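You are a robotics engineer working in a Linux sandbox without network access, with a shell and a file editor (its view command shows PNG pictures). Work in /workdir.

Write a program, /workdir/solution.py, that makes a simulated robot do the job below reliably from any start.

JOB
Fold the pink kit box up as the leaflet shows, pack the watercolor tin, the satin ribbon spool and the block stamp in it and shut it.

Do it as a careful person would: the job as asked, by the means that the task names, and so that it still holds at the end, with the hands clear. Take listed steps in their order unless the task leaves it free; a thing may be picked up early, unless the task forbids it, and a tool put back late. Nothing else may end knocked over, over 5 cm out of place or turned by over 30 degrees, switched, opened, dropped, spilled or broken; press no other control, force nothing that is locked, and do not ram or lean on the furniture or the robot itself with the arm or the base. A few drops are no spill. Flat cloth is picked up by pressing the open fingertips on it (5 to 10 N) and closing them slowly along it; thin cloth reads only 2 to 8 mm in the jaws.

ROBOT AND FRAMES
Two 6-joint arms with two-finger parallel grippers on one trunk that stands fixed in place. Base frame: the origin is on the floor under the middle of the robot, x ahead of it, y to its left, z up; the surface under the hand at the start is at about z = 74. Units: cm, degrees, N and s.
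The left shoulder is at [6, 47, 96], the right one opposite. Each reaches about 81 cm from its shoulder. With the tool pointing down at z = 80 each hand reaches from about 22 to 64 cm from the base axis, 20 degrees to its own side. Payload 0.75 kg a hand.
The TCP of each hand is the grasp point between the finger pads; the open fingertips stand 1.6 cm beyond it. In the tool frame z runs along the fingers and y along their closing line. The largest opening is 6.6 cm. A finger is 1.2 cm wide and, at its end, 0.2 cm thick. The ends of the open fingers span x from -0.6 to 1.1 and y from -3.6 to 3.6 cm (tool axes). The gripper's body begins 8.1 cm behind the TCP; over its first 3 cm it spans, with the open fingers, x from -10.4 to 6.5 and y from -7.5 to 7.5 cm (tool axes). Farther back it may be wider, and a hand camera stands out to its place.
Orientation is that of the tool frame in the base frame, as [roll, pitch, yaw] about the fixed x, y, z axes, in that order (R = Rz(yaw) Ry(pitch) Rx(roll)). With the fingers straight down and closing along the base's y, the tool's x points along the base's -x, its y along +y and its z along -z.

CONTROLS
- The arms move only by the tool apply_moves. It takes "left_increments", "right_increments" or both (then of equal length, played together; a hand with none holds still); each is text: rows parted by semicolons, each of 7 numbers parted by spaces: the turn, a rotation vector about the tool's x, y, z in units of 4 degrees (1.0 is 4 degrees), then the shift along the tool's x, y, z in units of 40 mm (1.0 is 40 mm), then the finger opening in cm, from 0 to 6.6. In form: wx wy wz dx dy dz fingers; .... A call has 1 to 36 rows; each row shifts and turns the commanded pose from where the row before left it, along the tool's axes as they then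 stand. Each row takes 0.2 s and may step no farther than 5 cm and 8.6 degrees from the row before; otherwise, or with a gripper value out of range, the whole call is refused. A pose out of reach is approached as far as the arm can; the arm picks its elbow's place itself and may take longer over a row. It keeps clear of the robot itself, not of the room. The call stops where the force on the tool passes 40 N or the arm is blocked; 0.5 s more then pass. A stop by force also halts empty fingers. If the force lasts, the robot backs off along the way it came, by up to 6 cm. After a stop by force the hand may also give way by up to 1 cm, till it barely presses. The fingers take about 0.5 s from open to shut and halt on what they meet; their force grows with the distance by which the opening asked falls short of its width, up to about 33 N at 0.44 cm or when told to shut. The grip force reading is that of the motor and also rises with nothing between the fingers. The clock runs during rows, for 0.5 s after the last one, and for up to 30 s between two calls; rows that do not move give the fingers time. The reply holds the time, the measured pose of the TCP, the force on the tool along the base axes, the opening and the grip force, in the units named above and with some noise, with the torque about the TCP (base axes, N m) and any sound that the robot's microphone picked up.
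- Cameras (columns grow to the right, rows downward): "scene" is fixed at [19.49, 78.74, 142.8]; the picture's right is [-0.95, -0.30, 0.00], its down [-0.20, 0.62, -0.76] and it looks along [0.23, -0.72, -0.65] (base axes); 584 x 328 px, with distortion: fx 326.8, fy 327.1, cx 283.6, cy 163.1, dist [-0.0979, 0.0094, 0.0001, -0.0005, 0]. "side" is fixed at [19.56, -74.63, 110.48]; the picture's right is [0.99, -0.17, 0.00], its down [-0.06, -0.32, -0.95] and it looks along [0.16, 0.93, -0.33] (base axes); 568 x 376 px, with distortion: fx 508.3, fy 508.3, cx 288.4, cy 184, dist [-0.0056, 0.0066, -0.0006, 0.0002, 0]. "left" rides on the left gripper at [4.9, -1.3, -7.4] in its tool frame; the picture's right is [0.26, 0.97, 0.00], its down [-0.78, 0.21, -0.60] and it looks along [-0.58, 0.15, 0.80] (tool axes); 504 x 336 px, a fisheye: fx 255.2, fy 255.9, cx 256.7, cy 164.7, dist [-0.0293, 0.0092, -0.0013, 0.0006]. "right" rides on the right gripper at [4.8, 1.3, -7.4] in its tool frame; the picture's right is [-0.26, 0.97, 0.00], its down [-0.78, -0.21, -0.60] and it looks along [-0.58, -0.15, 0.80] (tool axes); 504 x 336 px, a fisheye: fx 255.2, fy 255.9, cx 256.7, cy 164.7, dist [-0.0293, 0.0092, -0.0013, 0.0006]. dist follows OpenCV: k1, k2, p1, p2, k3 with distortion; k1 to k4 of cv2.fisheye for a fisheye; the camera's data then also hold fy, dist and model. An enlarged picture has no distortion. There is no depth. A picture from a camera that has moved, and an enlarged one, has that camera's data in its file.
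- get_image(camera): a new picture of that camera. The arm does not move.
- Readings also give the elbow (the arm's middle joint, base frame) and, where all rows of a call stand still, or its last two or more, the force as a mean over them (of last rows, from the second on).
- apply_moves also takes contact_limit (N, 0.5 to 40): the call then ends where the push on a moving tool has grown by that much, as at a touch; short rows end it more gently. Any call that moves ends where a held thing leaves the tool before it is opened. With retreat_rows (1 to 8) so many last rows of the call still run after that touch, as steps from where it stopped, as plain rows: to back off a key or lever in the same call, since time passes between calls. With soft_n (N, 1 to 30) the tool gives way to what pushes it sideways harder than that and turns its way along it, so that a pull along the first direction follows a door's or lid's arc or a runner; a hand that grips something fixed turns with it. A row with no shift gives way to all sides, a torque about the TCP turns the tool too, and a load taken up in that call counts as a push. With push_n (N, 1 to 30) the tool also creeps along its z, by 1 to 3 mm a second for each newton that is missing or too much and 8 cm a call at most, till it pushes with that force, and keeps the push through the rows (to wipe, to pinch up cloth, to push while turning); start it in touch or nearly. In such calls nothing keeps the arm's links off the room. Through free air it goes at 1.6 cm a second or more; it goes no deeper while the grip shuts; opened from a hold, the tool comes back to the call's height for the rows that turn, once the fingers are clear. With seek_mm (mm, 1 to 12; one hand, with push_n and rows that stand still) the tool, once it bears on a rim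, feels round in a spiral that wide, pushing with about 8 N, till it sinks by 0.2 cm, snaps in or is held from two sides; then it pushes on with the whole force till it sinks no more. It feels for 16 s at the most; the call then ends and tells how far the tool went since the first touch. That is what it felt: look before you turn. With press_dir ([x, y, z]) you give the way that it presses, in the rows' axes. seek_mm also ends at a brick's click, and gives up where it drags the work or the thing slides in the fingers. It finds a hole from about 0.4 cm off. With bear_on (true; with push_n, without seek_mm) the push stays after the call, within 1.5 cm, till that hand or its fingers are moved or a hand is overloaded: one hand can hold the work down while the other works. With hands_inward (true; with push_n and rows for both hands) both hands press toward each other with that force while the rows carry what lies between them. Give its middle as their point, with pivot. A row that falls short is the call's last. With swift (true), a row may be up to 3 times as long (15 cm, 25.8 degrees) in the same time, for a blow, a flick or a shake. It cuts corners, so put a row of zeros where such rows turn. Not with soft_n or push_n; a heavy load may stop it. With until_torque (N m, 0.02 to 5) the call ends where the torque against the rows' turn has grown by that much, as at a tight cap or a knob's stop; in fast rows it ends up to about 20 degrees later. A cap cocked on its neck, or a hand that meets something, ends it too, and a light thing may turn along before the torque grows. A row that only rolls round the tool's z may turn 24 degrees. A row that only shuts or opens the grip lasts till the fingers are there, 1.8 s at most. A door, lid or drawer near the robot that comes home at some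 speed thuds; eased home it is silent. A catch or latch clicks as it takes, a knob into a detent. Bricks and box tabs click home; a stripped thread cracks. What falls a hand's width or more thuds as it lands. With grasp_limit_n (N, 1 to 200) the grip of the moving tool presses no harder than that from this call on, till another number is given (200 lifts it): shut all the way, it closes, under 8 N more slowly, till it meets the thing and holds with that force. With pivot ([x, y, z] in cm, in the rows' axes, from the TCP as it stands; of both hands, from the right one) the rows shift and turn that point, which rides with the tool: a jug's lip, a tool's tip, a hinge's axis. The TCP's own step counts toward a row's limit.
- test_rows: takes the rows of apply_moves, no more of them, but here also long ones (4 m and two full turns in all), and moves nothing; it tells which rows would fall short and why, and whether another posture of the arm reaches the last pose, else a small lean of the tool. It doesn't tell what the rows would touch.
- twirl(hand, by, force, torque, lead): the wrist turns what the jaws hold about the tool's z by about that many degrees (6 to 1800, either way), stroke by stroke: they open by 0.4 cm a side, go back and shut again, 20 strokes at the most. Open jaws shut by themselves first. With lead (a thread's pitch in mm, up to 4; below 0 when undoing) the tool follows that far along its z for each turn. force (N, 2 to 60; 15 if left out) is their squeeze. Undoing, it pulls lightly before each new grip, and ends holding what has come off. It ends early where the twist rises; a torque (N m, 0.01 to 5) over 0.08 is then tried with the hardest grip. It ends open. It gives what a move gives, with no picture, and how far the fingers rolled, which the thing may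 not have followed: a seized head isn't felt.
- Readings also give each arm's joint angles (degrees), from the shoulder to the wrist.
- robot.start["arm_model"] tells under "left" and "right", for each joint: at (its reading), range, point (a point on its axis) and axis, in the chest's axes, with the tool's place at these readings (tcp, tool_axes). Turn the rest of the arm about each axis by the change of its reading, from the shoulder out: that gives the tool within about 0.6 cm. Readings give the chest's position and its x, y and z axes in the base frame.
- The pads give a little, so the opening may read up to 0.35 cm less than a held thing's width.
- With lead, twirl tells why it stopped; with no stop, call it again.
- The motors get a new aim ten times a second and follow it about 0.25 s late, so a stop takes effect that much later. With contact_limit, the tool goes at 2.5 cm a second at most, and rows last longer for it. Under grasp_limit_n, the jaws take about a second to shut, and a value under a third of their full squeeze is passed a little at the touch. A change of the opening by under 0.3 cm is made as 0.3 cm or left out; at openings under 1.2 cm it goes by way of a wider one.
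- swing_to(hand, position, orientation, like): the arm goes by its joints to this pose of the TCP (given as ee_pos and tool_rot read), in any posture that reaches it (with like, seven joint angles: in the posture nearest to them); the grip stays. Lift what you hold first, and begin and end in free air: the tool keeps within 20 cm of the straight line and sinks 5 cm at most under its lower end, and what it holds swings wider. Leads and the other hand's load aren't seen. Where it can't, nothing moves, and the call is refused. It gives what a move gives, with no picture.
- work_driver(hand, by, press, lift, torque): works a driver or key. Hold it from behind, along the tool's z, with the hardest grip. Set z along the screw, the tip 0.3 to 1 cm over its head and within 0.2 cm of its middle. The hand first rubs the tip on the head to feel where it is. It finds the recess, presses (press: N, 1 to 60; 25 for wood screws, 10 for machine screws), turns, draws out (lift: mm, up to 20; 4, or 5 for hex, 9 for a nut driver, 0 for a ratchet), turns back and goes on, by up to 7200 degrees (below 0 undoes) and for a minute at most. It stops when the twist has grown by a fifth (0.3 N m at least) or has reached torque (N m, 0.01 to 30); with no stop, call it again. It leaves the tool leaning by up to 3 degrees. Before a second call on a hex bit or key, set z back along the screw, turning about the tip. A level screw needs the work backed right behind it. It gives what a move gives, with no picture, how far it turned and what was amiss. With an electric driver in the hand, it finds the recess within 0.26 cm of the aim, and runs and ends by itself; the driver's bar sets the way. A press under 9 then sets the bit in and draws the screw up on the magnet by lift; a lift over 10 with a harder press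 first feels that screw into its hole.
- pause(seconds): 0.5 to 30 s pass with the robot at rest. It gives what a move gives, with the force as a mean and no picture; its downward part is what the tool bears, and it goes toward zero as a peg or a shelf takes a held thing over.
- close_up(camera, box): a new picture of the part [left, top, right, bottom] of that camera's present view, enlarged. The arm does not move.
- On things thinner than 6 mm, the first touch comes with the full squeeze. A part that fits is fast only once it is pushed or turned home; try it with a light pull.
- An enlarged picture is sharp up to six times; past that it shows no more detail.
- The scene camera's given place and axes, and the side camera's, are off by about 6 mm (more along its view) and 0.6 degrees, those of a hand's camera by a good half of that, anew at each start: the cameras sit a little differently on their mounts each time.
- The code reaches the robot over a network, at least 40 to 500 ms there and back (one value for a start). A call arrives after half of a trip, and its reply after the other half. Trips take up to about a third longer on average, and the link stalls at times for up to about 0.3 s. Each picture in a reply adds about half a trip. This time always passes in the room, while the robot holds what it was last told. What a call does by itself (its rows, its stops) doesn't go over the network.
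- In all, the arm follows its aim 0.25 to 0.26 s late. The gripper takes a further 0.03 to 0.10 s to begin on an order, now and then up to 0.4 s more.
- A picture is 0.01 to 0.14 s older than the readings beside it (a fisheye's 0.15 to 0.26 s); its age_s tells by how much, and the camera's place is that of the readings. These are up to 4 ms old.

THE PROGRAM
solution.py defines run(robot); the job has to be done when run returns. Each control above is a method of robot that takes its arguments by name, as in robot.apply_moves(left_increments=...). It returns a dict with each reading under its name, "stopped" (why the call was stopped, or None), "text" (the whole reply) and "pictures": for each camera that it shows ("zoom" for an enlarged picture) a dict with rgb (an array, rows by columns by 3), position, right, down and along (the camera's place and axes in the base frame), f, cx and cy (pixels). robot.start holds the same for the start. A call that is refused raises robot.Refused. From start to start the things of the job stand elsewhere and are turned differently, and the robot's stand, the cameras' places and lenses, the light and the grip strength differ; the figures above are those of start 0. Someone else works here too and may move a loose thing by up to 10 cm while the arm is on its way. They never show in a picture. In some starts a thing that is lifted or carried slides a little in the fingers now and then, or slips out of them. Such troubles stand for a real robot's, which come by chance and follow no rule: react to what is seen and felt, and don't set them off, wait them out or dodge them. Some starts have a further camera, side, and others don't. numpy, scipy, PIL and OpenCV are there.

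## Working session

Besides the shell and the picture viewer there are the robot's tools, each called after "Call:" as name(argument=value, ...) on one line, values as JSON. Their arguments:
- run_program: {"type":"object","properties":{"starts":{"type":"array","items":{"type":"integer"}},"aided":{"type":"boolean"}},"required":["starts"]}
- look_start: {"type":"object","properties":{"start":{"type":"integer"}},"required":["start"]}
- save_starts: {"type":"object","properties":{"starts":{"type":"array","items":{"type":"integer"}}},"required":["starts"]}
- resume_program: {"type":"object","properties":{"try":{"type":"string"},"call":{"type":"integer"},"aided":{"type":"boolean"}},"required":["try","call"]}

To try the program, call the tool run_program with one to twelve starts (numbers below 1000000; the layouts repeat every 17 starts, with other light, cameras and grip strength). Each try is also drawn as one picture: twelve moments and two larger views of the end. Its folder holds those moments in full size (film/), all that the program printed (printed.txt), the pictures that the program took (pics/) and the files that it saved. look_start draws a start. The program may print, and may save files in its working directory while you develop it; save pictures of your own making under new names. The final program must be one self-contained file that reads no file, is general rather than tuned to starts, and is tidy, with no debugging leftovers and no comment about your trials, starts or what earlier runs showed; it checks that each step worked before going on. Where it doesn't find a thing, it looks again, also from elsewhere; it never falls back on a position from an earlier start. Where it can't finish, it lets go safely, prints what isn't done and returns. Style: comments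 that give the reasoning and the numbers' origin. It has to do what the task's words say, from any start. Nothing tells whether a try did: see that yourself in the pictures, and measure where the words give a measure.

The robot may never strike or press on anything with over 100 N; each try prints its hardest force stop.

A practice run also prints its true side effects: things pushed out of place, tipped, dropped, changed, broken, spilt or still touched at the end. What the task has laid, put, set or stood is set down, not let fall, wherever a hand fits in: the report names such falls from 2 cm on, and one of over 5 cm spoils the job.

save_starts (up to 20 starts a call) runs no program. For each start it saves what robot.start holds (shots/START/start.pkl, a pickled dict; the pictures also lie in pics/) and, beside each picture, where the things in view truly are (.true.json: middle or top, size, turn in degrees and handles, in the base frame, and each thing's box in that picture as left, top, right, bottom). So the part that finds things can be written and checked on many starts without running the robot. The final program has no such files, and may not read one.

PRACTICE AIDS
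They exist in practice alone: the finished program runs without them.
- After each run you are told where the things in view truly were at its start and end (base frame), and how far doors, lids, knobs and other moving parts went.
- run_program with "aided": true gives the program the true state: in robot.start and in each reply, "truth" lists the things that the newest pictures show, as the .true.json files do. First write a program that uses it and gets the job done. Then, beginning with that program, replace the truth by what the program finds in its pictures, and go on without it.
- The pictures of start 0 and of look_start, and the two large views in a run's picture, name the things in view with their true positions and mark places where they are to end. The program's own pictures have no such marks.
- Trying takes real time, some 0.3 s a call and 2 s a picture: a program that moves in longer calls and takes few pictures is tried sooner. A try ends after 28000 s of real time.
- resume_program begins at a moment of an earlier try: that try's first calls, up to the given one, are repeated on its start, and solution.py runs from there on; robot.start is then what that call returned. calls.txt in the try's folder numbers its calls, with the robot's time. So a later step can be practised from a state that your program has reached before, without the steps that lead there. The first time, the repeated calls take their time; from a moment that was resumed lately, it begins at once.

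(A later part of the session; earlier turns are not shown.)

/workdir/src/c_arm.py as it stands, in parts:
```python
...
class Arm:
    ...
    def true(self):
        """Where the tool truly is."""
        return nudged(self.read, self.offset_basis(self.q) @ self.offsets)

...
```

```bash
cd /workdir && cat src/d_track.py src/e_bot.py
```

```text
# ---------------------------------------------------------------- finding the box in pictures

TABLE_Z = 74.0


def sample(image, px):
    return map_coordinates(image, [px[..., 1], px[..., 0]], order=1, mode="nearest")


def peak(values, offsets):
    """For each row the offset and height of its highest inner value, refined by a parabola."""
    k, i = values[:, 1:-1].argmax(1) + 1, np.arange(len(values))
    a, b, c = values[i, k - 1], values[i, k], values[i, k + 1]
    fine = np.clip(0.5 * (a - c) / np.minimum(a - 2 * b + c, -1e-6), -1, 1)
    return offsets[k] + fine * (offsets[1] - offsets[0]), b


def image_normals(project, pts, along, outward):
    px = project(pts)
    t, o = project(pts + 0.03 * along) - px, project(pts + 0.03 * outward) - px
    n = np.stack([t[:, 1], -t[:, 0]], 1)
    n /= np.maximum(np.linalg.norm(n, axis=1, keepdims=True), 1e-9)
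    return px, n * np.where((n * o).sum(1) < 0, -1, 1)[:, None]


def seat_camera(arm, pic):
    """The camera's error on its mount, from the outline of the open fingers; None if unclear."""
    pts, along, out = [], [], []
    for s in (-1, 1):
        # The fingers' outline as this camera sees it: outer edge, end edge, inner edge (tool frame).
        for a, b, o, n in (((0.87, 3.71, 1.3), (1.33, 4.62, -0.9), Z, 10), ((0.62, 3.307, 1.6), (0.04, 3.307, 1.6), Z, 6),
                           ((-0.29, 3.35, 1.2), (-1.58, 3.7, -2.4), -Y, 12)):
            a, b = vec(*a) * (1, s, 1), vec(*b) * (1, s, 1)
            pts += list(np.linspace(a, b, n))
            along += [unit(b - a)] * n
            out += [o * (1, s, 1)] * n
    pts, along, out = map(np.array, (pts, along, out))
    grey = cv2.GaussianBlur(pic.rgb.astype(np.float32).mean(2), (0, 0), 0.7)
    seat = inv(arm.read) @ pic.pose
    x = np.zeros(6)
    for reach in (30, 25, 15, 8, 4, 3):
        px, n = image_normals(lambda p: pic.project(p, nudged(seat, x)), pts, along, out)
        s = np.arange(-reach - 1, reach + 1.01, 0.5)
        prof = sample(grey, px[:, None] + n[:, None] * s[:, None])
        d, step = peak(prof[:, 4:] - prof[:, :-4], s[2:-2])
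        ok, c = step > 15, max(reach / 2, 1.5)

        def residuals(x):
            e = (((pic.project(pts, nudged(seat, x)) - px) * n).sum(1) - d)[ok] / 0.5
            return np.r_[np.sign(e) * c * np.sqrt(np.log1p((e / c) ** 2)), x / vec(.35, .35, .35, .3, .3, .3)]
        x = least_squares(residuals, x).x
    good = np.sum(np.abs(residuals(x)[:-6]) < 1)
    return nudged(seat, x) @ inv(seat) if good > 0.75 * len(pts) else None


def ancestors(name):
    return [] if name == "floor" else ancestors(PANELS[name].parent) + [name]


MOVED_BY = np.array([[h in ancestors(n) for h in HINGES] for n in PANELS], float)


def box_frame(b):
    return frame(from_rotvec((b[3], b[4], 0)) @ rot(Z, b[5]), b[:3])


class Tracker:
    """One Kalman filter over the arms' offsets, the fixed cameras' errors, the box and its folds."""

    def __init__(self, arms):
        self.arms = arms
        parts = [("left", Arm.OFFSET_SD), ("right", Arm.OFFSET_SD), ("scene", [0.7] * 3 + [0.5] * 3),
                 ("side", [0.7] * 3 + [0.5] * 3), ("box", [2, 2, 0.03, 0.02, 0.02, 4]), ("folds", [0.1] * len(HINGES))]
        self.at, n = {}, 0
        for name, sd in parts:
            self.at[name] = slice(n, n + len(sd))
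            n += len(sd)
        self.x = np.zeros(n)
        self.cov = np.diag(np.concatenate([sd for _, sd in parts]) ** 2)

    @property
    def box(self):
        return box_frame(self.x[self.at["box"]])

    @property
    def angles(self):
        return dict(zip(HINGES, self.x[self.at["folds"]]))

    def reset(self, i, value, sd):
        self.cov[i, :] = self.cov[:, i] = 0
        self.x[i], self.cov[i, i] = value, sd ** 2

    def expect_fold(self, name, angle, sd):
        self.reset(self.at["folds"].start + HINGES.index(name), angle, sd)

    def loosen_box(self, cm, deg):
        i = self.at["box"].start + np.array([0, 1, 5])
        self.cov[i, i] += vec(cm, cm, deg) ** 2

    def camera(self, name, pic):
        """A picture's true pose, how it changes with the state, and what no model explains (sd)."""
        H = np.zeros((6, len(self.x)))
        if name in self.arms:
            arm = self.arms[name]
            tool = arm.true()
            pose = tool @ arm.mount @ inv(arm.read) @ pic.pose
            H[:, self.at[name]] = carried(pose[:3, 3] - tool[:3, 3]) @ arm.offset_basis(arm.q)
            return pose, H, [0.05] * 3 + [0.12] * 3
        H[:, self.at[name]] = np.eye(6)
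        return nudged(pic.pose, self.x[self.at[name]]), H, [0.01] * 6

    def observe(self, name, pic, rounds=7):
        """Fits the model's edges to a picture; returns the share of those in view that were met."""
        pose0, H, sd = self.camera(name, pic)
        rest = np.eye(len(self.x))[self.at["box"].start:]
        H = np.vstack([H, rest])
        S = H @ self.cov @ H.T + np.diag(np.r_[sd, np.zeros(len(rest))] ** 2)
        z0 = np.r_[np.zeros(6), rest @ self.x]
        z, Si, C = z0.copy(), np.linalg.inv(S), S
        pink = cv2.GaussianBlur(pinkness(pic.rgb), (0, 0), 0.7)
        for k in range(rounds):
            J, d, w, share = match_edges(pic, pink, nudged(pose0, z[:6]), z[6:12], z[12:], S * 0.3 ** k + C * 0.1)
            step = np.zeros(len(z))
            for _ in range(4):
                scale = 1 + np.einsum("ij,jk,ik->i", J, S * 0.3 ** k * 0.15, J) * w
                rw = w / (1 + (d - J @ step) ** 2 * w / (2 * scale)) * 0.25
                C = np.linalg.inv(Si + (J.T * rw) @ J)
                step = C @ ((J.T * rw) @ d - Si @ (z - z0))
            z += step
        if share > 0.5:
            K = self.cov @ H.T @ Si
            self.x += K @ (z - z0)
            self.cov -= K @ (S - C) @ K.T
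            for side, arm in self.arms.items():
                arm.offsets = self.x[self.at[side]].copy()
        return share, len(d)


def match_edges(pic, pink, pose, box, folds, cov):
    B, frames = box_frame(box), panel_frames(dict(zip(HINGES, folds)))
    eye = apply(inv(B), pose[:3, 3])
    face = np.array([np.sign(apply(inv(frames[n]), eye)[2]) for n in PANELS])
    panel = EDGE_PANEL[EDGE_CUT]
    flat, out = EDGE_POINT[EDGE_CUT] + np.outer(face[panel] * HALF, Z), EDGE_NORMAL[EDGE_CUT]
    px, n = image_normals(lambda p: pic.project(apply(B, place(frames, panel, p)), pose), flat, np.cross(out, Z), out)
    W = apply(B, place(frames, panel, flat))
    g = np.stack([((pic.project(W + 0.02 * a, pose) - px) * n).sum(1) / 0.02 for a in np.eye(3)], 1)

    def turned(point):
        return np.radians(np.cross(W - point, g))
    folds_J = [turned(apply(B @ frames[h], PANELS[h].hinge)) @ ((B @ frames[h])[:3, :3] @ PANELS[h].axis) for h in HINGES]
    J = np.hstack([-g, -turned(pose[:3, 3]), g, turned(B[:3, 3]), np.array(folds_J).T * MOVED_BY[panel]])
    reach = np.clip(2.5 * np.sqrt(np.einsum("ij,jk,ik->i", J, cov, J)) + 2.5, 0, 45)

    def under(d):
        return first_panel(frames, eye, pic.rays(px + n * np.reshape(d, (-1, 1)), inv(B) @ pose))[1]
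    ok = pic.inside(px, 3) & (under(-2) == panel) & (under(2) < 0) & (under(np.minimum(reach, 8)) < 0)
    s = np.arange(-47, 47.01, 0.5)
    q = px[ok, None] + n[ok, None] * s[:, None]
    prof, dark = sample(pink, q), sample(pic.rgb.max(2).astype(np.float32), q)
    level = np.percentile(pink[pink > 8], 60) if (pink > 8).any() else 30
    drop = (prof[:, :-4] - prof[:, 4:]) * (np.abs(s[2:-2]) <= reach[ok, None])
    d, step = peak(drop * (1 - 0.5 * (s[2:-2] / reach[ok, None]) ** 2), s[2:-2])
    found = step > 0.2 * level
    hidden = dark[:, len(s) // 2 - 6] < 0.45 * np.median(pic.rgb.max(2)[pink > 0.7 * level])
    found &= ~hidden
    w = 1 / (0.4 ** 2 + (0.03 * np.linalg.norm(g[ok], axis=1)) ** 2)
    share = np.sum(found & (d ** 2 * w < 6)) / max(np.sum(~hidden), 10)
    return J[ok][found], d[found], w[found], share


# ---------------------------------------------------------------- moving and looking

def lean_and_twist(R):
    """An orientation as a lean of the fingers from straight down (rotation vector) after a twist."""
    axis = np.cross(-Z, R[:, 2])
    lean = unit(axis) * np.degrees(np.arctan2(np.linalg.norm(axis), -R[2, 2]))
    return np.r_[lean, yaw_of(from_rotvec(-lean) @ R @ DOWN.T)]


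class Path:
    """Rows for one hand, 0.2 s apart: true poses, openings, and the load that the tool exerts."""

    def __init__(self, arm):
        self.arm, self.rows = arm, []
        self.pose, self.gap, self.load = arm.wish, arm.gap, arm.load

    def to(self, pose, speed=14.0, spin=35.0, push=None, at=TIP, gap=None, rows=1):
        """The tool's point `at` goes straight (cm/s, degrees/s), and ends pushing with `push` (N)."""
        a, b = (np.r_[apply(T, at), lean_and_twist(T[:3, :3])] for T in (self.pose, pose))
        n = max(int(max(np.linalg.norm((b - a)[:3]) / speed, np.linalg.norm((b - a)[3:]) / spin) / 0.2) + 1, rows)
        load = np.zeros(6) if push is None else np.r_[push, np.cross(pose[:3, :3] @ at, push)]
        gap = self.gap if gap is None else gap
        for s in np.arange(1, n + 1) / n:
            x = a + s * (b - a)         # never through a twist of 180 degrees, where the wrist ends
            T = frame(from_rotvec(x[3:6]) @ rot(Z, x[6]) @ DOWN, x[:3]) @ frame(p=-at)
            self.rows.append((T, self.gap + s * (gap - self.gap), self.load + s * (load - self.load)))
        self.pose, self.gap, self.load = pose, gap, load
        return self

    def through(self, poses, speed=4.0, spin=30.0):
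        for pose in poses:
            self.to(pose, speed, spin)
        return self

    def over(self, pose, height, gap=None):
        """Up to that height of the fingertips, across, and down to pose."""
        def raised(T):
            return shifted(T, max(TABLE_Z + height - apply(T, TIP)[2], 0) * Z)
        return self.to(raised(self.pose)).to(raised(pose), gap=gap).to(pose, 10)

    def by(self, shift, speed=10.0):
        return self.to(shifted(self.pose, shift), speed)

    def grip(self, gap, rows=0):
        self.gap = gap
        return self.wait(rows)

    def wait(self, rows):
        self.rows += [(self.pose, self.gap, self.load)] * rows
        return self


def hand(point, z, y, finger=0.0):
    """Tool pose with the fingers along z, closing as nearly along y as can be, and their end at point.

    finger is the place along the closing line of the fingertip that is meant (0: their middle).
    The end edge is 0.96 cm long; when it slants, it is its lower corner that has the point's height.
    """
    z = unit(z)
    y = unit(y - z * np.dot(y, z))
    R = np.column_stack([np.cross(y, z), y, z])
    return frame(R, point - R @ (TIP + finger * Y) + 0.48 * abs(R[2, 0]) * Z)


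def leaning(deg, toward):
    """The fingers' direction when the hand leans from the upright toward that level direction."""
    return -np.cos(np.radians(deg)) * Z - np.sin(np.radians(deg)) * unit(toward)


def cis(deg):
    return np.cos(np.radians(deg)), np.sin(np.radians(deg))


class Bot:
    def __init__(self, robot):
        self.robot = robot
        self.arms = {side: Arm(robot.start, side) for side in ("left", "right")}
        self.left, self.right = self.arms["left"], self.arms["right"]
        self.track = Tracker(self.arms)
        self.first = {name: Picture(data) for name, data in robot.start["pictures"].items()}

    def call(self, name, **arguments):
        reply = getattr(self.robot, name)(**arguments)
        if "left_ee_pos" in reply:
            for arm in self.arms.values():
                arm.update(reply)
        return reply

    def play(self, *paths, free=True, **options):
        """Runs the paths together. free: the hands end in free air, so that their lag can be learnt."""
        count = max(len(p.rows) for p in paths)
        for p in paths:
            p.wait(count - len(p.rows))
            if not p.arm.touching:
                p.arm.q_wish = p.arm.q
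        done = 0
        while done < count:
            part = range(done, done + -(-(count - done) // -(-(count - done) // 36)))
            rows = {p.arm.side + "_increments": ";".join(p.arm.row(*p.rows[i]) for i in part) for p in paths}
            reply = self.call("apply_moves", **rows, **options)
            short = re.search(".*out of reach.*", reply["text"])
            done, why = part.stop, short.group() if short else reply["stopped"]
            if why:
                for p in paths:
                    p.arm.forget_command()
                row = re.search(r"row (\d+)", why)
                if not (row and "left the tool" in why):    # card that gives way ends a call too
                    raise Trouble("a move was stopped: " + why)
                done = part.start + int(row.group(1))
        for p in paths:
            p.arm.touching = not free
            if free:
                p.arm.learn_lag()
        return reply

    def settle(self, arm, pose=None, within=0.08, tries=4):
        """Small moves through free air until the fingertips are where they are wished."""
        pose = arm.wish if pose is None else pose
        for _ in range(tries):
            if np.linalg.norm(apply(arm.true(), TIP) - apply(pose, TIP)) < within:
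                break
            self.play(Path(arm).to(pose).wait(1))

    def picture(self, name, box=None):
        if box is None:
            return Picture(self.call("get_image", camera=name)["pictures"][name])
        return Picture(self.call("close_up", camera=name, box=[float(v) for v in box])["pictures"]["zoom"])

    def zoom(self, name, points):
        """An enlarged picture of a fixed camera that holds these points."""
        full = self.first[name]
        px = full.project(points)
        lo = np.clip(px.min(0) - 4, 0, (full.w - 20, full.h - 20))
        return self.picture(name, [*lo, *np.clip(px.max(0) + 4, lo + 19, (full.w, full.h))])

    def look(self, name):
        return self.track.observe(name, self.picture(name))
```

```bash
cd /workdir && cat src/f_fold.py dev/y1.py dev/y2.py dev/hook.py go.sh m.sh build.sh
```

```text
# ---------------------------------------------------------------- folding

REACH = {"side": 6.23, "wing": 5.43, "flap": 5.45, "inner": 5.98}       # from hinge to free edge
SHOULDER_WAY = {"left": Y, "right": -Y}


def kind(name):
    return name.rstrip("LR")


def set_after(fold):
    """The angle that a crease keeps after it has been held at this one for some seconds."""
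    return 0.585 * fold


class Folder(Bot):
    def at(self, point, z, y, finger=0.0):
        """hand(), with the point and the directions in the box frame."""
        return self.track.box @ hand(vec(*point), z, y, finger)

    def along(self, direction):
        return self.track.box[:3, :3] @ direction

    def hinge_of(self, name, shift):
        """A point on a hinge whose parent lies flat, and the way out from it (box frame)."""
        p = PANELS[name]
        return p.hinge + shift * np.abs(p.axis), np.cross(Z, p.axis)

    def hold(self, arm, spot, lean, force=15.0):
        """Shut fingertips press the board on the table."""
        pose = self.at((*spot, HALF), leaning(lean, SHOULDER_WAY[arm.side]), -self.closing(arm))
        self.play(Path(arm).over(shifted(pose, 2 * Z), 9, gap=0).to(shifted(pose, 0.3 * Z), 4).wait(1))
        self.play(Path(arm).to(pose, 1.5).to(pose, push=-force * Z, rows=3).wait(1), free=False)

    def closing(self, arm):
        """The closing line across the box that has the hand's camera look toward its middle."""
        return X if arm.side == "left" else -X

    def insist(self, arm, pose, way, tries=5):
        """The soft arm falls short against a load: aim on by as much as is missing along way."""
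        for _ in range(tries):
            missing = np.dot(apply(pose, TIP) - apply(arm.true(), TIP), way)
            self.note("insist", None, missing)
            if missing < 0.1:
                break
            p = Path(arm)
            p.pose = shifted(p.pose, min(missing, 0.6) * way)
            self.play(p.wait(2), free=False)

    def let_go(self, arm, height=10.0):
        p = Path(arm).to(arm.wish, rows=2)
        self.play(p.by(max(TABLE_Z + height - apply(p.pose, TIP)[2], 0) * Z))

    def slide(self, goal):
        """A left fingertip presses on the blank and draws it over the table to goal. Its friction
        cannot turn the blank as well, so for a turn the right one pushes the inner wall's edge."""
        start = self.track.box
        turn = wrap(yaw_of(goal) - yaw_of(start))
        s = np.sign(turn) * (abs(turn) > 1.5)
        tips = {self.left: (vec(0, 5, HALF), 7.0, 0 * Y)}
        if s:
            tips[self.right] = (vec(-8.5 * s, -18, -HALF), 3.0, s * X)

        def pose(arm, s, up=0.0, back=0.0):
            point, _, way = tips[arm]
            B = blend(start, goal, s)
            y = self.closing(arm) if arm is self.left else B[:3, :3] @ self.closing(arm)
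            return hand(apply(B, point - back * way) + up * Z, leaning(22, SHOULDER_WAY[arm.side]), y)
        self.play(*[Path(a).over(pose(a, 0, 2, 0.8), 9, gap=0).to(pose(a, 0, 0.3, 0.8), 4).wait(1) for a in tips])
        paths = [Path(a).to(pose(a, 0, 0, 0.8), 1.5).to(pose(a, 0, 0, 0.8), push=-tips[a][1] * Z, rows=3) for a in tips]
        for s in np.linspace(0, 1, int(max(gap_between(start, goal)[0], abs(turn) * 0.6)) + 3):
            for p in paths:
                way = unit(pose(p.arm, s + 0.01)[:3, 3] - pose(p.arm, s)[:3, 3])
                p.to(pose(p.arm, s), 100, push=4 * way - tips[p.arm][1] * Z)
        self.play(*[p.wait(2).to(p.pose, rows=2).by(8 * Z) for p in paths])
        b = self.track.at["box"].start
        self.track.x[[b, b + 1, b + 5]] = *goal[:2, 3], yaw_of(goal)
        self.track.loosen_box(1.0, 3.0)

    def pinch_up(self, arm, name, shift, lean, y, roll=42.0):
        """Lifts a flat panel: one fingertip stands in the crease, the other grips the free edge,
        and the hand rolls about the crease."""
        hinge, out = self.hinge_of(name, shift)
        s, length, press = np.sign(np.dot(y, out)), REACH[kind(name)], 15.0
        held = length - 0.28

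        def pose(angle, gap, up=0.0):
            T = hand(hinge - 0.5 * (OPEN - length - 0.27) * out + HALF * Z, lean, y, -s * gap / 2)
            return shifted(self.track.box @ turn_about(hinge + HALF * Z, PANELS[name].axis, angle - 2.6) @ T, up * Z)
        self.play(Path(arm).over(pose(0, OPEN, 2), 9, gap=OPEN).to(pose(0, OPEN, 0.6), 4).wait(1))
        self.look(arm.side)
        self.settle(arm, pose(0, OPEN, 0.5), tries=3)
        both = TIP - s * Y
        p = Path(arm).to(pose(0, OPEN), 1.5).to(pose(0, OPEN), push=-press * Z, at=both, rows=3).wait(1)
        p.grip(length - 0.63).to(pose(0, held), push=-press * Z, at=both, rows=3).wait(2)
        for angle in np.linspace(0, roll, 9)[1:]:
            p.to(pose(angle, held), push=-press * Z, at=TIP - s * held / 2 * Y)
        self.play(p.wait(12), free=False)
        gripped = arm.opening > length - 0.55
        self.note("pinch", name, arm.opening)
        self.play(Path(arm).grip(OPEN).to(pose(roll, OPEN), rows=3).wait(1).to(pose(roll, OPEN, 3)).to(pose(0, OPEN, 5)))
        return gripped

    def fold_over(self, arm, name, shift, lean, y, fold, hold=35):
        """The outer finger takes a raised panel by its edge and carries it round to the angle fold."""
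        hinge, out = self.hinge_of(name, shift)
        s, length, bite = np.sign(np.dot(y, out)), REACH[kind(name)], 1.4
        start = self.track.angles[name]

        def pose(angle, clear=0.0):
            c, n = cis(angle)
            r = length if angle < 90 else length - bite
            height = max(length * n - bite, -0.05) if angle < 90 else r * n - HALF * c
            return self.at(hinge + (r * c + HALF * n + clear) * out + height * Z, lean, y, s * OPEN / 2)
        p = Path(arm).over(pose(start, 0.7), 9, gap=OPEN)
        for angle in np.linspace(start, fold, int((fold - start) / 7) + 2):
            c, n = cis(angle)
            push = -4 * out if angle < 55 else np.interp(angle, (120, 155), (1.5, 5)) * (c * Z - n * out)
            p.to(pose(angle), 5, push=self.along(push), at=TIP + s * OPEN / 2 * Y)
        self.play(p, free=False)
        self.insist(arm, p.pose, self.along(c * Z - n * out))
        self.play(Path(arm).wait(hold), free=False)
        self.note("over", name)
        rest = set_after(fold)
        self.play(Path(arm).through([pose(a) for a in np.linspace(fold, rest - 14, 8)], 8).by(4 * Z))
        self.track.expect_fold(name, rest, 4)

    def fold_ear(self, arm, name, fold=153.0):
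        """The outer finger sweeps the ear round, low and with its upright pad, so that the side wall
        does not tip in. Then it goes outside that wall and backs it while the inner one creases the ear."""
        s, e = (1 if name.endswith("R") else -1), (1 if name.startswith("back") else -1)
        y, lean, height, radius = self.closing(arm), leaning(33, e * Y), 1.6, 4.3
        tilt = np.tan(np.radians(90 - self.track.angles["side" + name[-1]]))

        def pose(angle, gap, finger, out=0.0):
            c, n = cis(angle)
            out += SIDE_U - radius * n + HALF * c - 0.2 * (finger * c < 0) * finger
            return self.at((s * out, e * (EAR_V + radius * c + HALF * n + 0.42), height), lean, y, finger * s * y[0] * gap / 2)

        def backed(angle, slack=0.0):
            gap = 2 * HALF + radius * cis(angle)[1] + slack
            return dict(pose=pose(angle, gap, -1), gap=gap)
        start = min(self.track.angles[name], 0) - 12
        p = Path(arm).over(pose(start, 3, 1, 6 * max(tilt, 0)), 9, gap=3)
        for angle in np.linspace(start, 98, 12):
            p.to(pose(angle, 3, 1), 5, push=self.along(vec(-s * cis(angle)[0], -e * cis(angle)[1], 0)))
        p.to(pose(98, 0.6, 1), gap=0.6, rows=3).wait(2).to(pose(84, 0.6, -1), 3).to(**backed(84, 1.0), rows=6).wait(1)
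        arc = [(95, 0.4), (105, 0.1), (115, 0), (125, 0), (135, 0), (145, 0), (fold, 0)]
        for angle, slack in arc:
            p.to(**backed(angle, slack), speed=4, rows=2)
        self.play(p.wait(20), free=False)
        self.note("ear", name, arm.opening)
        p = Path(arm)
        for angle, slack in [(a, 0) for a, _ in arc[-2::-1]] + [(85, 0), (72, 1.2)]:
            p.to(**backed(angle, slack), speed=8)
        self.play(p.by(6.5 * Z))
        self.track.expect_fold(name, set_after(fold), 4)

    def raise_front(self, arm, top=72.0):
        """The lower finger hooks under the inner wall's edge and stands the whole front up."""
        lean, bent = leaning(35, -Y), self.track.angles["inner"]

        def pose(front):
            frames = panel_frames(dict(self.track.angles, front=front, rim=0.3 * front, inner=bent + 0.3 * front))
            tip = apply(frames["inner"], (0, -19.0, -HALF))
            edge = apply(frames["inner"], (0, -20.6, -HALF))
            tip[2] = max(min(tip[2], edge[2] - 2.2), -0.05) if front < 35 else tip[2]
            tip[1] = min(tip[1], edge[1] + 0.7 * (edge[2] - tip[2])) if front < 35 else tip[1]
            return self.at(tip, lean, Y, -OPEN / 2)
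        p = Path(arm).over(shifted(pose(0), self.along(-2.5 * Y)), 9, gap=OPEN)
        self.play(p.through([pose(f) for f in np.linspace(0, top, 15)], 7).wait(20), free=False)
        self.note("raised", "front")
        self.play(Path(arm).through([pose(f) for f in np.linspace(top, 36, 6)], 8).by(self.along(-5.5 * lean)))

    def roll_in(self, arm):
        """One fingertip holds the front wall up while the other rolls the inner wall down over the ears."""
        def pose(lean, gap, height, back=0.0):
            return self.at((0, -WALL_V - HALF - 0.1 - back, height), leaning(lean, -Y), Y, -gap / 2)
        p = Path(arm).by(self.along(-3 * Y)).to(pose(60, OPEN, 3.0, 13)).to(pose(60, OPEN, 3.2, 8), 5).to(pose(60, OPEN, 4.6), 4)
        for lean, gap, height in ((45, 6.4, 4.6), (30, 6.0, 4.5), (15, 5.5, 4.4), (0, 5.0, 4.2)):
            p.to(pose(lean, gap, height), 3, 20, gap=gap)
        self.play(p, free=False)
        for gap, height in ((4.2, 3.4), (3.2, 2.7), (2.4, 2.3), (1.6, 2.1), (1.1, 1.9), (0.7, 1.7)):
            self.play(Path(arm).to(pose(0, max(gap, 0.95), height), 3, gap=gap, rows=3), free=False)
            self.note("at", None, arm.opening, apply(arm.true(), TIP)[2] - TABLE_Z - HALF - height)
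        self.note("squeezed", "front", arm.opening)
        self.play(Path(arm).to(pose(0, 3, 1.8, 1), gap=3, rows=3).by(8 * Z))

    def note(self, *words):
        pass
CAM = 'side'
class Dev(Folder):
    def note(self, *words):
        if 'DRY' in globals(): return
        if words[1] is None: return print('  ', words[0], *np.round(words[2:], 2), tr().split('tilt')[1] if words[0] == 'at' else '')
        pts = [[u, v, z] for u in (-13, 13) for v in (-16, 14) for z in (0, 10)]
        if words[1] in ('flap', 'wingL', 'wingR', 'lid', 'back'): pts = [[u, v, z] for u in (-14, 14) for v in (-9, 30) for z in (0, 18)]
        snap(self, 'scene', words[0], pts); print('  ', *words, tr())
def begin(robot, truth=None):
    b = Dev(robot)
    if 'DRY' in globals(): t = dict(centre=[39, 5], yaw=0)
    else: _truth(robot.start); t = TRUTH['pink kit box']
    b.track.x[b.track.at['box']] = [*t['centre'][:2], TABLE_Z + HALF, 0, 0, t['yaw']]
    if 'DRY' not in globals(): sync(b, False)
    for s, a in b.arms.items(): a.mount = seat_camera(a, b.first[s])
    for n in b.first: b.track.observe(n, b.first[n])
    return b
def calibrate(b):
    def H(p, z, y): return hand(vec(*p) + (39, 5, 74), vec(*z), vec(*y))
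    L = [H((-4, 16, 16), (0, 0, -1), (0, 1, 0)), H((2, 14, 10), (0.3, -0.3, -1), (-1, 0.5, 0)), H((-6, 22, 12), (-0.3, 0.1, -1), (0, 1, 0)), H((-2, 14, 10), (0.1, -0.4, -1), (1, 0.1, 0))]
    R = [H((-6, -14, 16), (0, 0.2, -1), (0, 1, 0)), H((-4, -14, 10), (0, 0.3, -1), (1, 0.5, 0)), H((0, -12, 12), (0.3, 0.5, -1), (0, 1, 0)), H((-2, -12, 10), (0.1, 0.4, -1), (-1, 0.1, 0))]
    for l, r in zip(L, R):
        b.play(Path(b.left).to(l).wait(1), Path(b.right).to(r).wait(1))
        b.look('left'), b.look('right')
def park(b, arm, v=18, z=14):
    s = 1 if arm is b.left else -1
    b.play(Path(arm).over(b.at((-2, s * v, z), leaning(20, s * Y), b.closing(arm)), z))
def plan(b):
    L, R = b.left, b.right
    def drag():
        for _ in range(2):
            b.slide(flat_pose(39, 5, TABLE_Z + HALF, 0)); sync(b); print(tr()); b.look('left'); b.look('right')
            d, a = gap_between(b.track.box, flat_pose(39, 5, TABLE_Z + HALF, 0))
            if d < 1 and a < 3: break
    def pinch(arm, name, shift, lean, y):
        for _ in range(3):
            ok = b.pinch_up(arm, name, shift, lean, y); b.track.expect_fold(name, 20, 4); sync(b); b.look(arm.side)
            if ok or 'DRY' in globals(): break
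    def pinches():
        park(b, R, 20); pinch(L, 'sideR', 3, leaning(8, Y), X); pinch(L, 'sideL', 3, leaning(8, Y), X)
        park(b, L); pinch(R, 'inner', 0, leaning(8, -X), Y)
    def sides():
        b.hold(R, (0, -5.5), 27)
        for n in ('sideR', 'sideL'):
            sync(b); b.fold_over(L, n, 4, leaning(22, Y), X, 157)
        park(b, L); b.let_go(R); park(b, R); sync(b); b.look('left'); b.look('right')
    def ears():
        b.hold(L, (0, 5), 33)
        for n in ('frontearR', 'frontearL'):
            sync(b); b.fold_ear(R, n)
        sync(b); b.look('right')
    def front():
        b.raise_front(R); b.track.expect_fold('front', 47, 5); b.track.expect_fold('rim', 8, 5); b.track.expect_fold('inner', 22, 5); sync(b)
    def roll():
        b.roll_in(R); sync(b)
    return [('cal', lambda: calibrate(b)), ('drag', drag), ('pinches', pinches), ('sides', sides), ('ears', ears), ('front', front), ('roll', roll)]
def run(robot):
    b = restore(Dev, robot, *FROM) if FROM else begin(robot)
    stages(b, plan(b), FROM and FROM[1], TO)
_plan = plan
def plan(b):
    L, R = b.left, b.right
    def again():
        b.play(Path(R).by(3 * Z).by(-14 * Y))
        b.roll_in(R); sync(b)
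    return [('roll', None), ('again', again)]


# ======== development harness ========
import pickle as _pk, os as _os, glob as _gl, time as _tm
np.set_printoptions(linewidth=200, suppress=True, precision=2)
TRUTH = {}
SHORT = {'left side': 'sideL', 'right side': 'sideR', 'left front ear': 'frontearL', 'right front ear': 'frontearR',
         'left back ear': 'backearL', 'right back ear': 'backearR', 'front wall': 'front', 'wall top': 'rim',
         'inner wall': 'inner', 'back wall': 'back', 'lid': 'lid', 'left lid wing': 'wingL', 'right lid wing': 'wingR', 'lid flap': 'flap'}
def _truth(reply):
    if reply.get('truth'):
        for t in TRUTH.values(): t['old'] = True
        for t in reply['truth']:
            n = t['name']; TRUTH[SHORT.get(n[13:], n) if n.startswith('pink kit box ') else n] = t
def tr(*names):
    b = TRUTH.get('pink kit box')
    return ('box %s %s tilt %s ' % (b['centre'], b['yaw'], b['tilt']) if b else '') + ' '.join('%s=%s%s' % (n, TRUTH[n]['now'], '?' * ('old' in TRUTH[n])) for n in HINGES if n in TRUTH and (n in names or abs(TRUTH[n]['now']) > 0.6))
_call = Bot.call
def _dev_call(self, name, **kw):
    r = _call(self, name, **kw); _truth(r); self.ncall = getattr(self, 'ncall', 0) + 1
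    self.time = r.get('time_s', getattr(self, 'time', 0))
    for line in r.get('text', '').split('\n'):
        if any(w in line for w in ('sound', 'click', 'thud', 'heard')): print('   [%d] %s' % (self.ncall, line))
    if r.get('stopped'): print('   [%d] STOP %s' % (self.ncall, r['stopped'][:90]))
    return r
Bot.call = _dev_call
def _dump(b):
    d = {k: v for k, v in b.__dict__.items() if k not in ('robot', 'arms', 'left', 'right', 'track', 'first')}
    arms = {s: {k: (v.__dict__ if k == 'chain' else v) for k, v in a.__dict__.items()} for s, a in b.arms.items()}
    return dict(bot=d, arms=arms, track={k: v for k, v in b.track.__dict__.items() if k != 'arms'}, first={k: v.__dict__ for k, v in b.first.items()}, truth=dict(TRUTH))
def _make(cls, d):
    o = cls.__new__(cls); o.__dict__.update(d); return o
def _load(cls, s, robot=None):
    b = _make(cls, s['bot']); b.robot = robot
    b.arms = {k: _make(Arm, dict(v, chain=_make(Chain, v['chain']))) for k, v in s['arms'].items()}
    b.left, b.right = b.arms['left'], b.arms['right']
    b.track = _make(Tracker, dict(s['track'], arms=b.arms)); b.first = {k: _make(Picture, v) for k, v in s['first'].items()}
    TRUTH.update(s['truth'])
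    return b
def mark(b, name):
    _pk.dump(_dump(b), open('st_%s.pkl' % name, 'wb')); print('MARK %s call %d t=%.1f' % (name, getattr(b, 'ncall', 0), getattr(b, 'time', 0)), tr())
def restore(cls, robot, run, name):
    b = _load(cls, _pk.load(open('/workdir/runs/%s/st_%s.pkl' % (run, name), 'rb')), robot); return b
def tip_in_box(b, arm, finger=0.0):
    return apply(inv(b.track.box) @ arm.true(), TIP + finger * Y)
def snap(b, name, label, pts=None):
    pts = [[u, v, z] for u in (-15, 15) for v in (-15, 15) for z in (0, 9)] if pts is None else pts
    pic = b.picture(name) if name in b.arms else b.zoom(name, apply(b.track.box, pts))
    keep(b, name, pic, label); return pic
def keep(b, name, pic, label):
    _os.makedirs('s', exist_ok=True); f = 's/%03d_%s_%s' % (getattr(b, 'ncall', 0), label, name)
    cv2.imwrite(f + '.png', pic.rgb[..., ::-1])
    d = _dump(b); d['first'] = {}
    _pk.dump((name, pic.__dict__, d), open(f + '.pkl', 'wb'))
_restore0 = restore
def restore(cls, robot, run, name):
    b = _restore0(cls, robot, run, name)
    for a in b.arms.values():
        if not hasattr(a, 'load'): a.load, a.lead = np.zeros(6), np.zeros(6)
    return b

def sync(b, picture=True):
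    """Box pose and folds from the truth."""
    if 'DRY' in globals(): return
    if picture: keep(b, 'scene', b.zoom('scene', apply(b.track.box, [[u, v, z] for u in (-16, 16) for v in (-21, 34) for z in (0, 9)])), 'sync')
    for n in HINGES:
        if n in TRUTH and 'old' not in TRUTH[n]: b.track.expect_fold(n, TRUTH[n]['now'], 0.3)
    t = TRUTH['pink kit box']; i = b.track.at['box'].start; yaw = t['yaw']
    for n in ('lid', 'inner', 'back'):
        if n in TRUTH and 'old' not in TRUTH[n]:
            d = np.array(TRUTH[n]['centre'][:2]) - t['centre'][:2]
            if np.linalg.norm(d) > 10:
                y2 = wrap(np.degrees(np.arctan2(d[1], d[0])) - 90, 180); yaw = np.clip(y2, yaw - 0.5, yaw + 0.5); break
    for k, v, sd in ((0, t['centre'][0], 0.05), (1, t['centre'][1], 0.05), (5, yaw, 0.3)): b.track.reset(i + k, v, sd)
def stages(b, steps, first=None, last=None):
    names = [n for n, _ in steps]
    for n, f in steps[(names.index(first) + 1 if first else 0):(names.index(last) + 1 if last else None)]:
        f(); mark(b, n)
#!/bin/bash
# go.sh "devfiles" [run mark|- -] [to]: builds a staged experiment and dry-runs it (NODRY=1 skips that)
cd /workdir
if [ "$2" = "-" ] || [ -z "$2" ]; then F=None; else F="('$2', '$3')"; fi
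if [ -z "$4" ]; then T=None; else T="'$4'"; fi
echo "FROM = $F; TO = $T" > dev/cfg.py; ./build.sh dev/cfg.py $1 && { [ -n "$NODRY" ] || python3 dev/dry.py ${START:-7}; }
[ "$F" != None ] && grep "MARK $3 " runs/$2/printed.txt | cut -c1-40; true
#!/bin/bash
# montage of the newest run's snaps: m.sh [cols] [width] [pattern]
cd /workdir; R=${RUN:-$(ls -d runs/* | tail -1)}; rm -f pics/m.png; F=$(ls $R/s/*.png 2>/dev/null | grep -E "${3:-.}"); [ -z "$F" ] && { echo none; exit; }; python3 dev/mont.py pics/m.png ${1:-3} ${2:-500} $F
#!/bin/bash
# usage: build.sh [dev files...]   (no arguments: the final program)
cd /workdir; if [ $# -gt 0 ]; then cat src/*.py dev/hook.py "$@" > solution.py; else cat src/*.py > solution.py; fi
python3 -m py_compile solution.py && rm -rf __pycache__
```

View /workdir/pics/leaf.png

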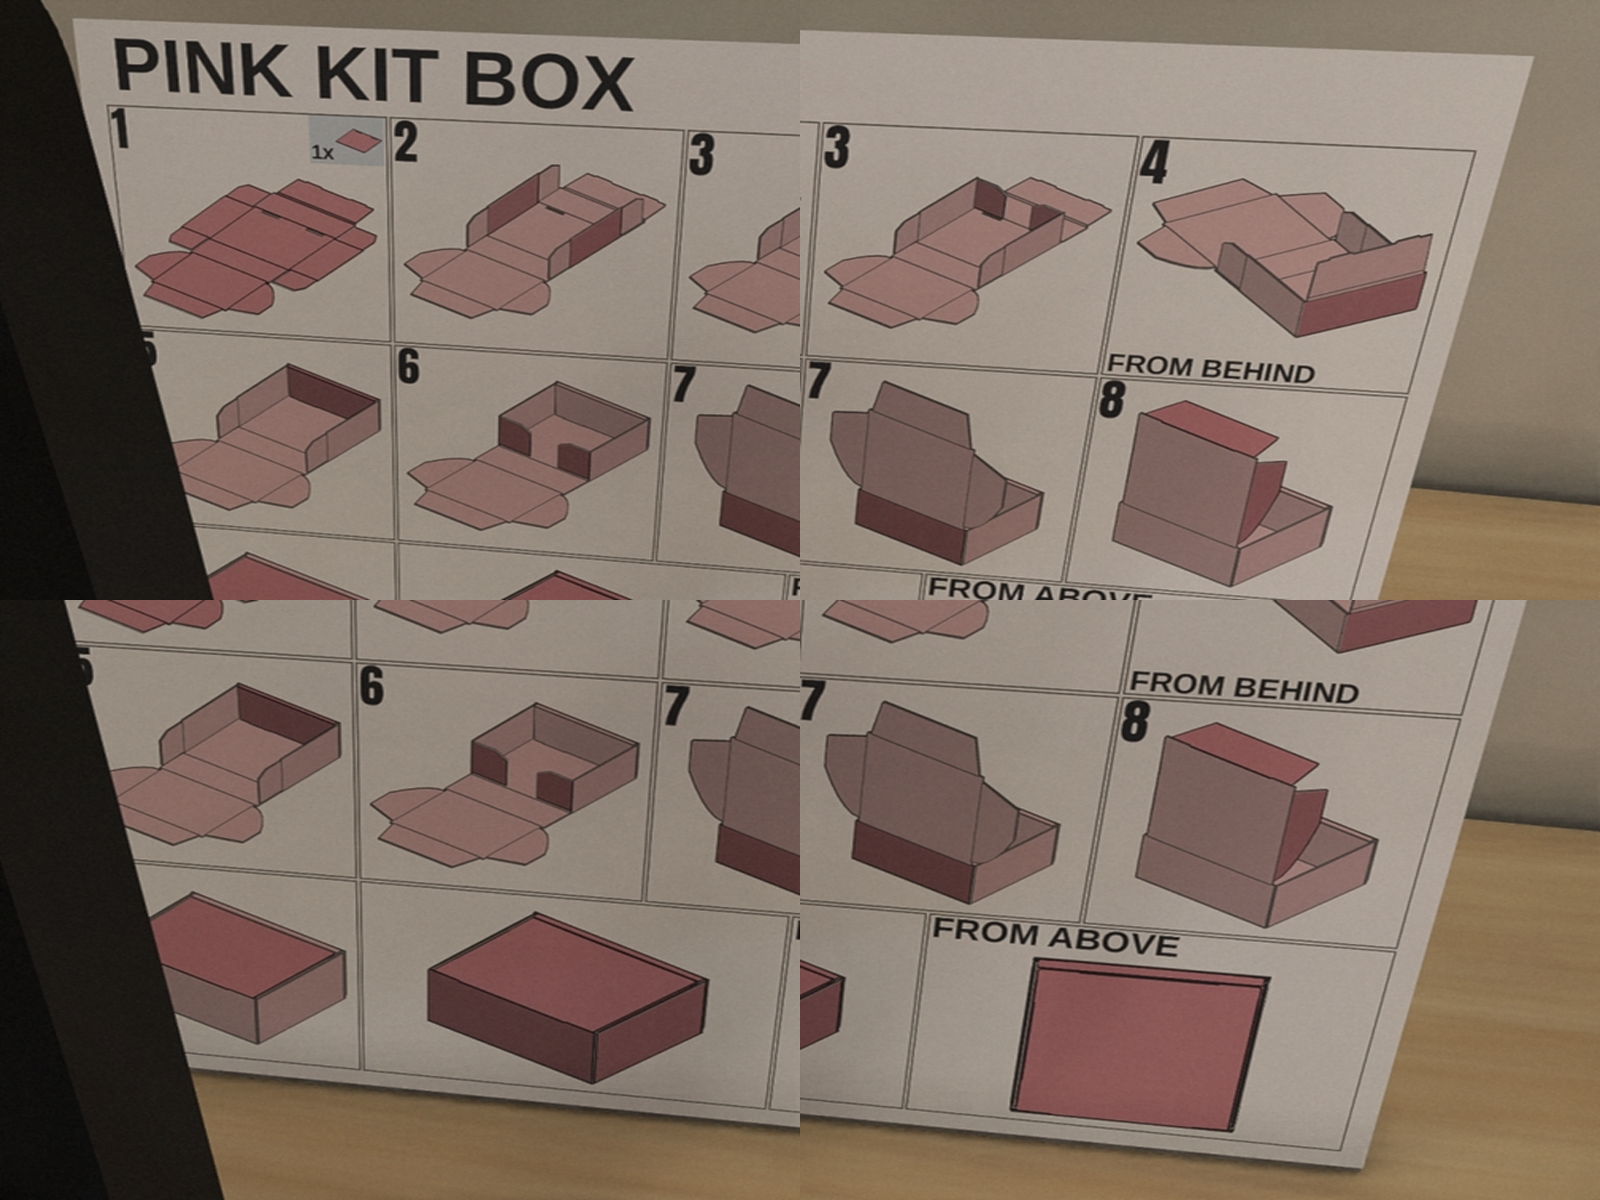

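```bash
cd /workdir && tail -32 runs/031_start24/printed.txt | cut -c1-230; cat dev/dry.py; python3 - <<'E'
import json,glob
t=json.load(open(glob.glob('shots/7/pics/*scene.true.json')[0]))
for x in (t if isinstance(t,list) else t['things'])[:14]: print(x)
E
```

```text
MARK cal call 12 t=16.9 box [41.5, 5.9, 74.1] 18.0 tilt 0 
box [37.6, 4.3, 74.2] 4.0 tilt 0 
box [38.9, 5.2, 74.2] 1.0 tilt 0 
MARK drag call 22 t=36.6 box [38.9, 5.2, 74.2] 1.0 tilt 0 
   pinch sideR 5.76 box [38.8, 5.3, 74.1] 2.0 tilt 0 sideR=41.6
   pinch sideL 5.91 box [38.7, 5.2, 74.1] 2.0 tilt 0 sideL=41.0 sideR=18.2
   pinch inner 5.7 box [38.7, 5.2, 74.2] 3.0 tilt 0 sideL=16.0 sideR=18.2 inner=41.1
MARK pinches call 53 t=100.3 box [38.7, 5.2, 74.2] 3.0 tilt 0 sideL=16.0? sideR=18.2? inner=18.2
   insist 1.0 
   insist 0.57 
   insist 0.23 
   insist -0.44 
   over sideR box [38.5, 5.2, 74.1] 4.0 tilt 0 sideL=16.0 sideR=160.9 frontearR=-77.3 backearR=-76.8 inner=18.2
   insist 0.79 
   insist -0.11 
   over sideL box [38.6, 5.2, 74.1] 4.0 tilt 0 sideL=159.9 frontearL=-74.2 backearL=-74.2 sideR=95.5 frontearR=-43.6 backearR=-43.4 inner=18.2
MARK sides call 75 t=163.2 box [38.6, 5.2, 74.2] 4.0 tilt 0 sideL=94.6? frontearL=-41.5 backearL=-41.4 sideR=95.5? frontearR=-43.6 backearR=-43.4 inner=18.2
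   ear frontearR 2.25 box [38.8, 5.1, 74.1] 4.0 tilt 0 sideL=94.6 frontearL=-41.5? backearL=-41.4 sideR=87.3 frontearR=150.7 backearR=-43.3 inner=18.2
   ear frontearL 2.19 box [38.8, 5.1, 74.1] 3.0 tilt 0 sideL=91.5 frontearL=154.3 backearL=-41.4 sideR=88.6 frontearR=87.0 backearR=-43.3 inner=18.2
MARK ears call 91 t=220.6 box [38.8, 5.1, 74.1] 3.0 tilt 0 sideL=87.9 frontearL=89.2 backearL=-41.4 sideR=88.6 frontearR=87.0 backearR=-43.3 inner=18.2
   raised front box [38.8, 5.1, 74.1] 3.0 tilt 0 sideL=87.9 frontearL=89.2 backearL=-41.4 sideR=88.6 frontearR=88.8 backearR=-43.3 front=79.6 rim=8.0 inner=31.7
MARK front call 96 t=238.2 box [38.8, 5.1, 74.1] 3.0 tilt 0 sideL=87.9 frontearL=89.2 backearL=-41.4 sideR=88.6 frontearR=87.0 backearR=-43.3 front=42.4 rim=1.4 inner=20.1
   at 4.23 0.52  0 sideL=87.9 frontearL=89.4 backearL=-41.4 sideR=88.5 frontearR=89.4 backearR=-43.3 front=87.2 rim=17.9 inner=113.5
   at 3.09 0.35  0 sideL=88.0 frontearL=89.6 backearL=-41.4 sideR=88.5 frontearR=89.6 backearR=-43.3 front=89.8 rim=16.4 inner=130.8
   at 2.52 0.63  0 sideL=88.2 frontearL=89.9 backearL=-41.4 sideR=88.6 frontearR=90.0 backearR=-43.3 front=90.4 rim=19.9 inner=132.9
   at 1.83 0.8  0 sideL=88.4 frontearL=89.9 backearL=-41.4 sideR=88.8 frontearR=89.9 backearR=-43.3 front=90.4 rim=32.9 inner=129.5
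   at 1.29 0.87  0 sideL=88.7 frontearL=89.9 backearL=-41.4 sideR=88.9 frontearR=90.0 backearR=-43.3 front=90.4 rim=46.5 inner=125.1
   at 0.96 1.02  0 sideL=88.7 frontearL=90.0 backearL=-41.4 sideR=89.0 frontearR=90.0 backearR=-43.3 front=90.5 rim=54.1 inner=123.0
   squeezed front 0.96 box [38.8, 5.1, 74.1] 3.0 tilt 0 sideL=88.7 frontearL=90.0 backearL=-41.4 sideR=89.0 frontearR=90.0 backearR=-43.3 front=90.5 rim=55.1 inner=122.6
MARK roll call 107 t=259.4 box [38.8, 5.1, 74.1] 3.0 tilt 0 sideL=88.7 frontearL=88.7 backearL=-41.4 sideR=89.1 frontearR=87.0 backearR=-43.3 front=51.7 rim=25.7 inner=74.0
"""Dry run of solution.py: perfect arms, no pictures. Reports reach use and clearances."""
import sys, os, pickle, inspect, numpy as np
sys.path.insert(0, '/workdir/dev'); from body import *
from scipy.spatial import cKDTree
os.makedirs('/tmp/dry', exist_ok=True); os.chdir('/tmp/dry')
g = {'__name__': 'dry'}; exec(compile(open('/workdir/solution.py').read(), 'solution.py', 'exec'), g)
Bot, Arm, apply = g['Bot'], g['Arm'], g['apply']
stat = {'t': 0, 'calls': 0}
SHEET = {}; SWEPT = {}
for n, p in g['PANELS'].items():
    lo, hi = p.outline.min(0), p.outline.max(0)
    P = np.stack(np.meshgrid(*[np.linspace(a + .01, b - .01, int((b - a) / 0.7) + 2) for a, b in zip(lo, hi)]), -1).reshape(-1, 2)
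    P = P[g['in_polygon'](p.outline, P)]; SHEET[n] = np.c_[P, 0 * P[:, 0]]
def cloud(a):
    T = a.true(); pts = a.chain.links(a.q)[1]
    return apply(T, BODY), apply(T, fingers(a.gap)), np.linspace(pts[2], pts[4], 12)
def play(self, *paths, free=True, **kw):
    n = max(len(p.rows) for p in paths); stat['t'] += n * 0.2 + 0.8; stat['calls'] += 1
    where = '/'.join('%s:%d' % (f.function, f.lineno) for f in inspect.stack()[1:3][::-1])
    for p in paths: p.wait(n - len(p.rows))
    fr = g['panel_frames'](self.track.angles); names = sum([[k] * len(v) for k, v in SHEET.items()], [])
    box = cKDTree(np.vstack([apply(self.track.box @ fr[k], v) for k, v in SHEET.items()]))
    worst = {}
    def flag(key, value, limit, text):
        if value < limit and value < worst.get(key, (1e9,))[0]: worst[key] = (value, text)
    for i in range(n):
        for p in paths:
            a = p.arm; q0 = a.q_wish.copy()
            try: a.row(*p.rows[i])
            except g['Trouble'] as e: print('  XX', where, 'row', i, e, np.round(a.q)); raise
            a.q = a.q_wish.copy(); a.read = a.chain.fk(a.q); a.opening = a.gap
            t = '%s row %d/%d q %s' % (a.side, i, n, np.round(a.q))
            flag('limit', np.minimum(a.q - a.chain.lo, a.chain.hi - a.q).min(), 4, t); flag('elbow', a.q[2], 30, t); flag('step', -np.abs(a.q - q0).max(), -22, t)
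            body, fing, fore = cloud(a)
            SWEPT.setdefault((where.split(':')[0], a.side), []).append(apply(g['inv'](self.track.box), np.vstack([body, fing] + [fore + 3 * d for d in np.vstack([np.eye(3), -np.eye(3)])])))
            flag('table', body[:, 2].min() - 74, 2, t)
            flag('platform', np.hypot(np.maximum(body[:, 0] - 17, 0), np.maximum(body[:, 2] - 83, 0)).min(), 2, t)
            d, k = box.query(body); flag('box', d.min(), 1.2, names[k[d.argmin()]] + ' ' + t)
        (b1, f1, e1), (b2, f2, e2) = cloud(self.left), cloud(self.right)
        h1, h2 = np.vstack([b1, f1]), np.vstack([b2, f2]); t2 = cKDTree(h2)
        flag('hands', min(t2.query(h1)[0].min(), t2.query(e1)[0].min() - 3, cKDTree(h1).query(e2)[0].min() - 3), 3, 'row %d/%d' % (i, n))
    for k, (v, t) in worst.items(): print('  !! %s %s %.1f %s' % (where, k, v, t))
    return {}
Bot.play = play
Bot.look = lambda *a, **k: (1, 0)
Bot.settle = lambda self, arm, pose=None, **k: pose is None or play(self, g['Path'](arm).to(pose))
Bot.call = lambda *a, **k: {}
g['snap'] = lambda *a, **k: None; g['mark'] = lambda *a, **k: None; g['DRY'] = True
class R: start = None
if len(sys.argv) > 1: R.start = pickle.load(open('/workdir/shots/%s/start.pkl' % sys.argv[1], 'rb'))
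g['print'] = lambda *a, **k: None
try: g['run'](R()); print('dry ok: %d moves, %.0f s' % (stat['calls'], stat['t']))
except g['Trouble'] as e: print('dry trouble', e)
pickle.dump(SWEPT, open('/tmp/dry/swept.pkl', 'wb'))
{'name': 'pink kit box', 'centre': [41.5, 5.9, 74.1], 'size': [17.3, 15.3, 0.3], 'yaw': 18.0, 'tilt': 0, 'foot_top_z': [74.0, 74.3], 'box': [253, 167, 316, 205]}
{'name': 'watercolor tin', 'centre': [62.1, -23.8, 74.8], 'size': [10.0, 4.5, 1.6], 'yaw': 171.0, 'tilt': 0, 'foot_top_z': [74.0, 75.6], 'box': [239, 112, 269, 127]}
{'name': 'pink kit box inside', 'top': [41.4, 6.0, 74.3], 'size': [14.6, 11.6], 'yaw': 18.0}
{'name': 'satin ribbon spool', 'centre': [41.2, -23.2, 74.8], 'size': [5.2, 5.2, 1.6], 'yaw': 93.0, 'tilt': 0, 'foot_top_z': [74.0, 75.6], 'box': [301, 123, 315, 135]}
{'name': 'block stamp', 'centre': [38.3, -32.3, 74.8], 'size': [5.5, 3.6, 1.7], 'yaw': -90.0, 'tilt': 0, 'foot_top_z': [74.0, 75.7], 'box': [315, 111, 327, 123]}
{'name': 'pink kit box left side', 'centre': [30.2, 2.2, 74.1], 'moves': 'turns', 'axis': [-0.31, 0.95, 0.0], 'pivot': [33.2, 3.2, 74.1], 'now': -0.0, 'shut_open': [90.0, 0.0], 'box': [312, 168, 338, 203]}
{'name': 'pink kit box left back ear', 'centre': [27.1, 12.0, 74.1], 'handles': [[27.5, 14.5, 74.1]], 'moves': 'turns', 'axis': [0.95, 0.31, 0.0], 'pivot': [27.9, 9.2, 74.1], 'now': 0.0, 'shut_open': [90.0, 0.0], 'box': [317, 202, 339, 219]}
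{'name': 'pink kit box left front ear', 'centre': [33.4, -7.5, 74.1], 'handles': [[35.3, -9.3, 74.1]], 'moves': 'turns', 'axis': [-0.95, -0.31, 0.0], 'pivot': [32.5, -4.8, 74.1], 'now': -0.0, 'shut_open': [90.0, 0.0], 'box': [311, 156, 331, 168]}
{'name': 'pink kit box back wall', 'centre': [38.1, 16.2, 74.1], 'moves': 'turns', 'axis': [0.95, 0.31, 0.0], 'pivot': [39.1, 13.2, 74.1], 'now': -0.0, 'shut_open': [90.0, 0.0], 'box': [253, 203, 318, 223]}
{'name': 'pink kit box front wall', 'centre': [44.8, -4.4, 74.1], 'moves': 'turns', 'axis': [-0.95, -0.31, 0.0], 'pivot': [43.8, -1.4, 74.1], 'now': -0.0, 'shut_open': [90.0, 0.0], 'box': [256, 155, 312, 168]}
{'name': 'pink kit box wall top', 'centre': [45.9, -7.7, 74.1], 'moves': 'turns', 'axis': [-0.95, -0.31, 0.0], 'pivot': [45.8, -7.4, 74.1], 'now': -0.0, 'shut_open': [90.0, 0.0], 'box': [257, 153, 309, 156]}
{'name': 'pink kit box left lid wing', 'centre': [24.8, 23.0, 74.1], 'handles': [[22.1, 23.8, 74.1]], 'moves': 'turns', 'axis': [-0.31, 0.95, 0.0], 'pivot': [27.1, 23.4, 74.1], 'now': 0.0, 'shut_open': [90.0, 0.0], 'box': [317, 222, 344, 266]}
{'name': 'pink kit box inner wall', 'centre': [47.0, -11.0, 74.1], 'handles': [[47.7, -13.2, 74.1]], 'moves': 'turns', 'axis': [-0.95, -0.31, 0.0], 'pivot': [46.0, -8.0, 74.1], 'now': -0.0, 'shut_open': [90.0, 0.0], 'box': [257, 142, 309, 154]}
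{'name': 'pink kit box lid', 'centre': [34.9, 26.0, 74.1], 'moves': 'turns', 'axis': [0.95, 0.31, 0.0], 'pivot': [37.1, 19.1, 74.1], 'now': 0.0, 'shut_open': [90.0, 0.0], 'box': [251, 221, 323, 270]}
```

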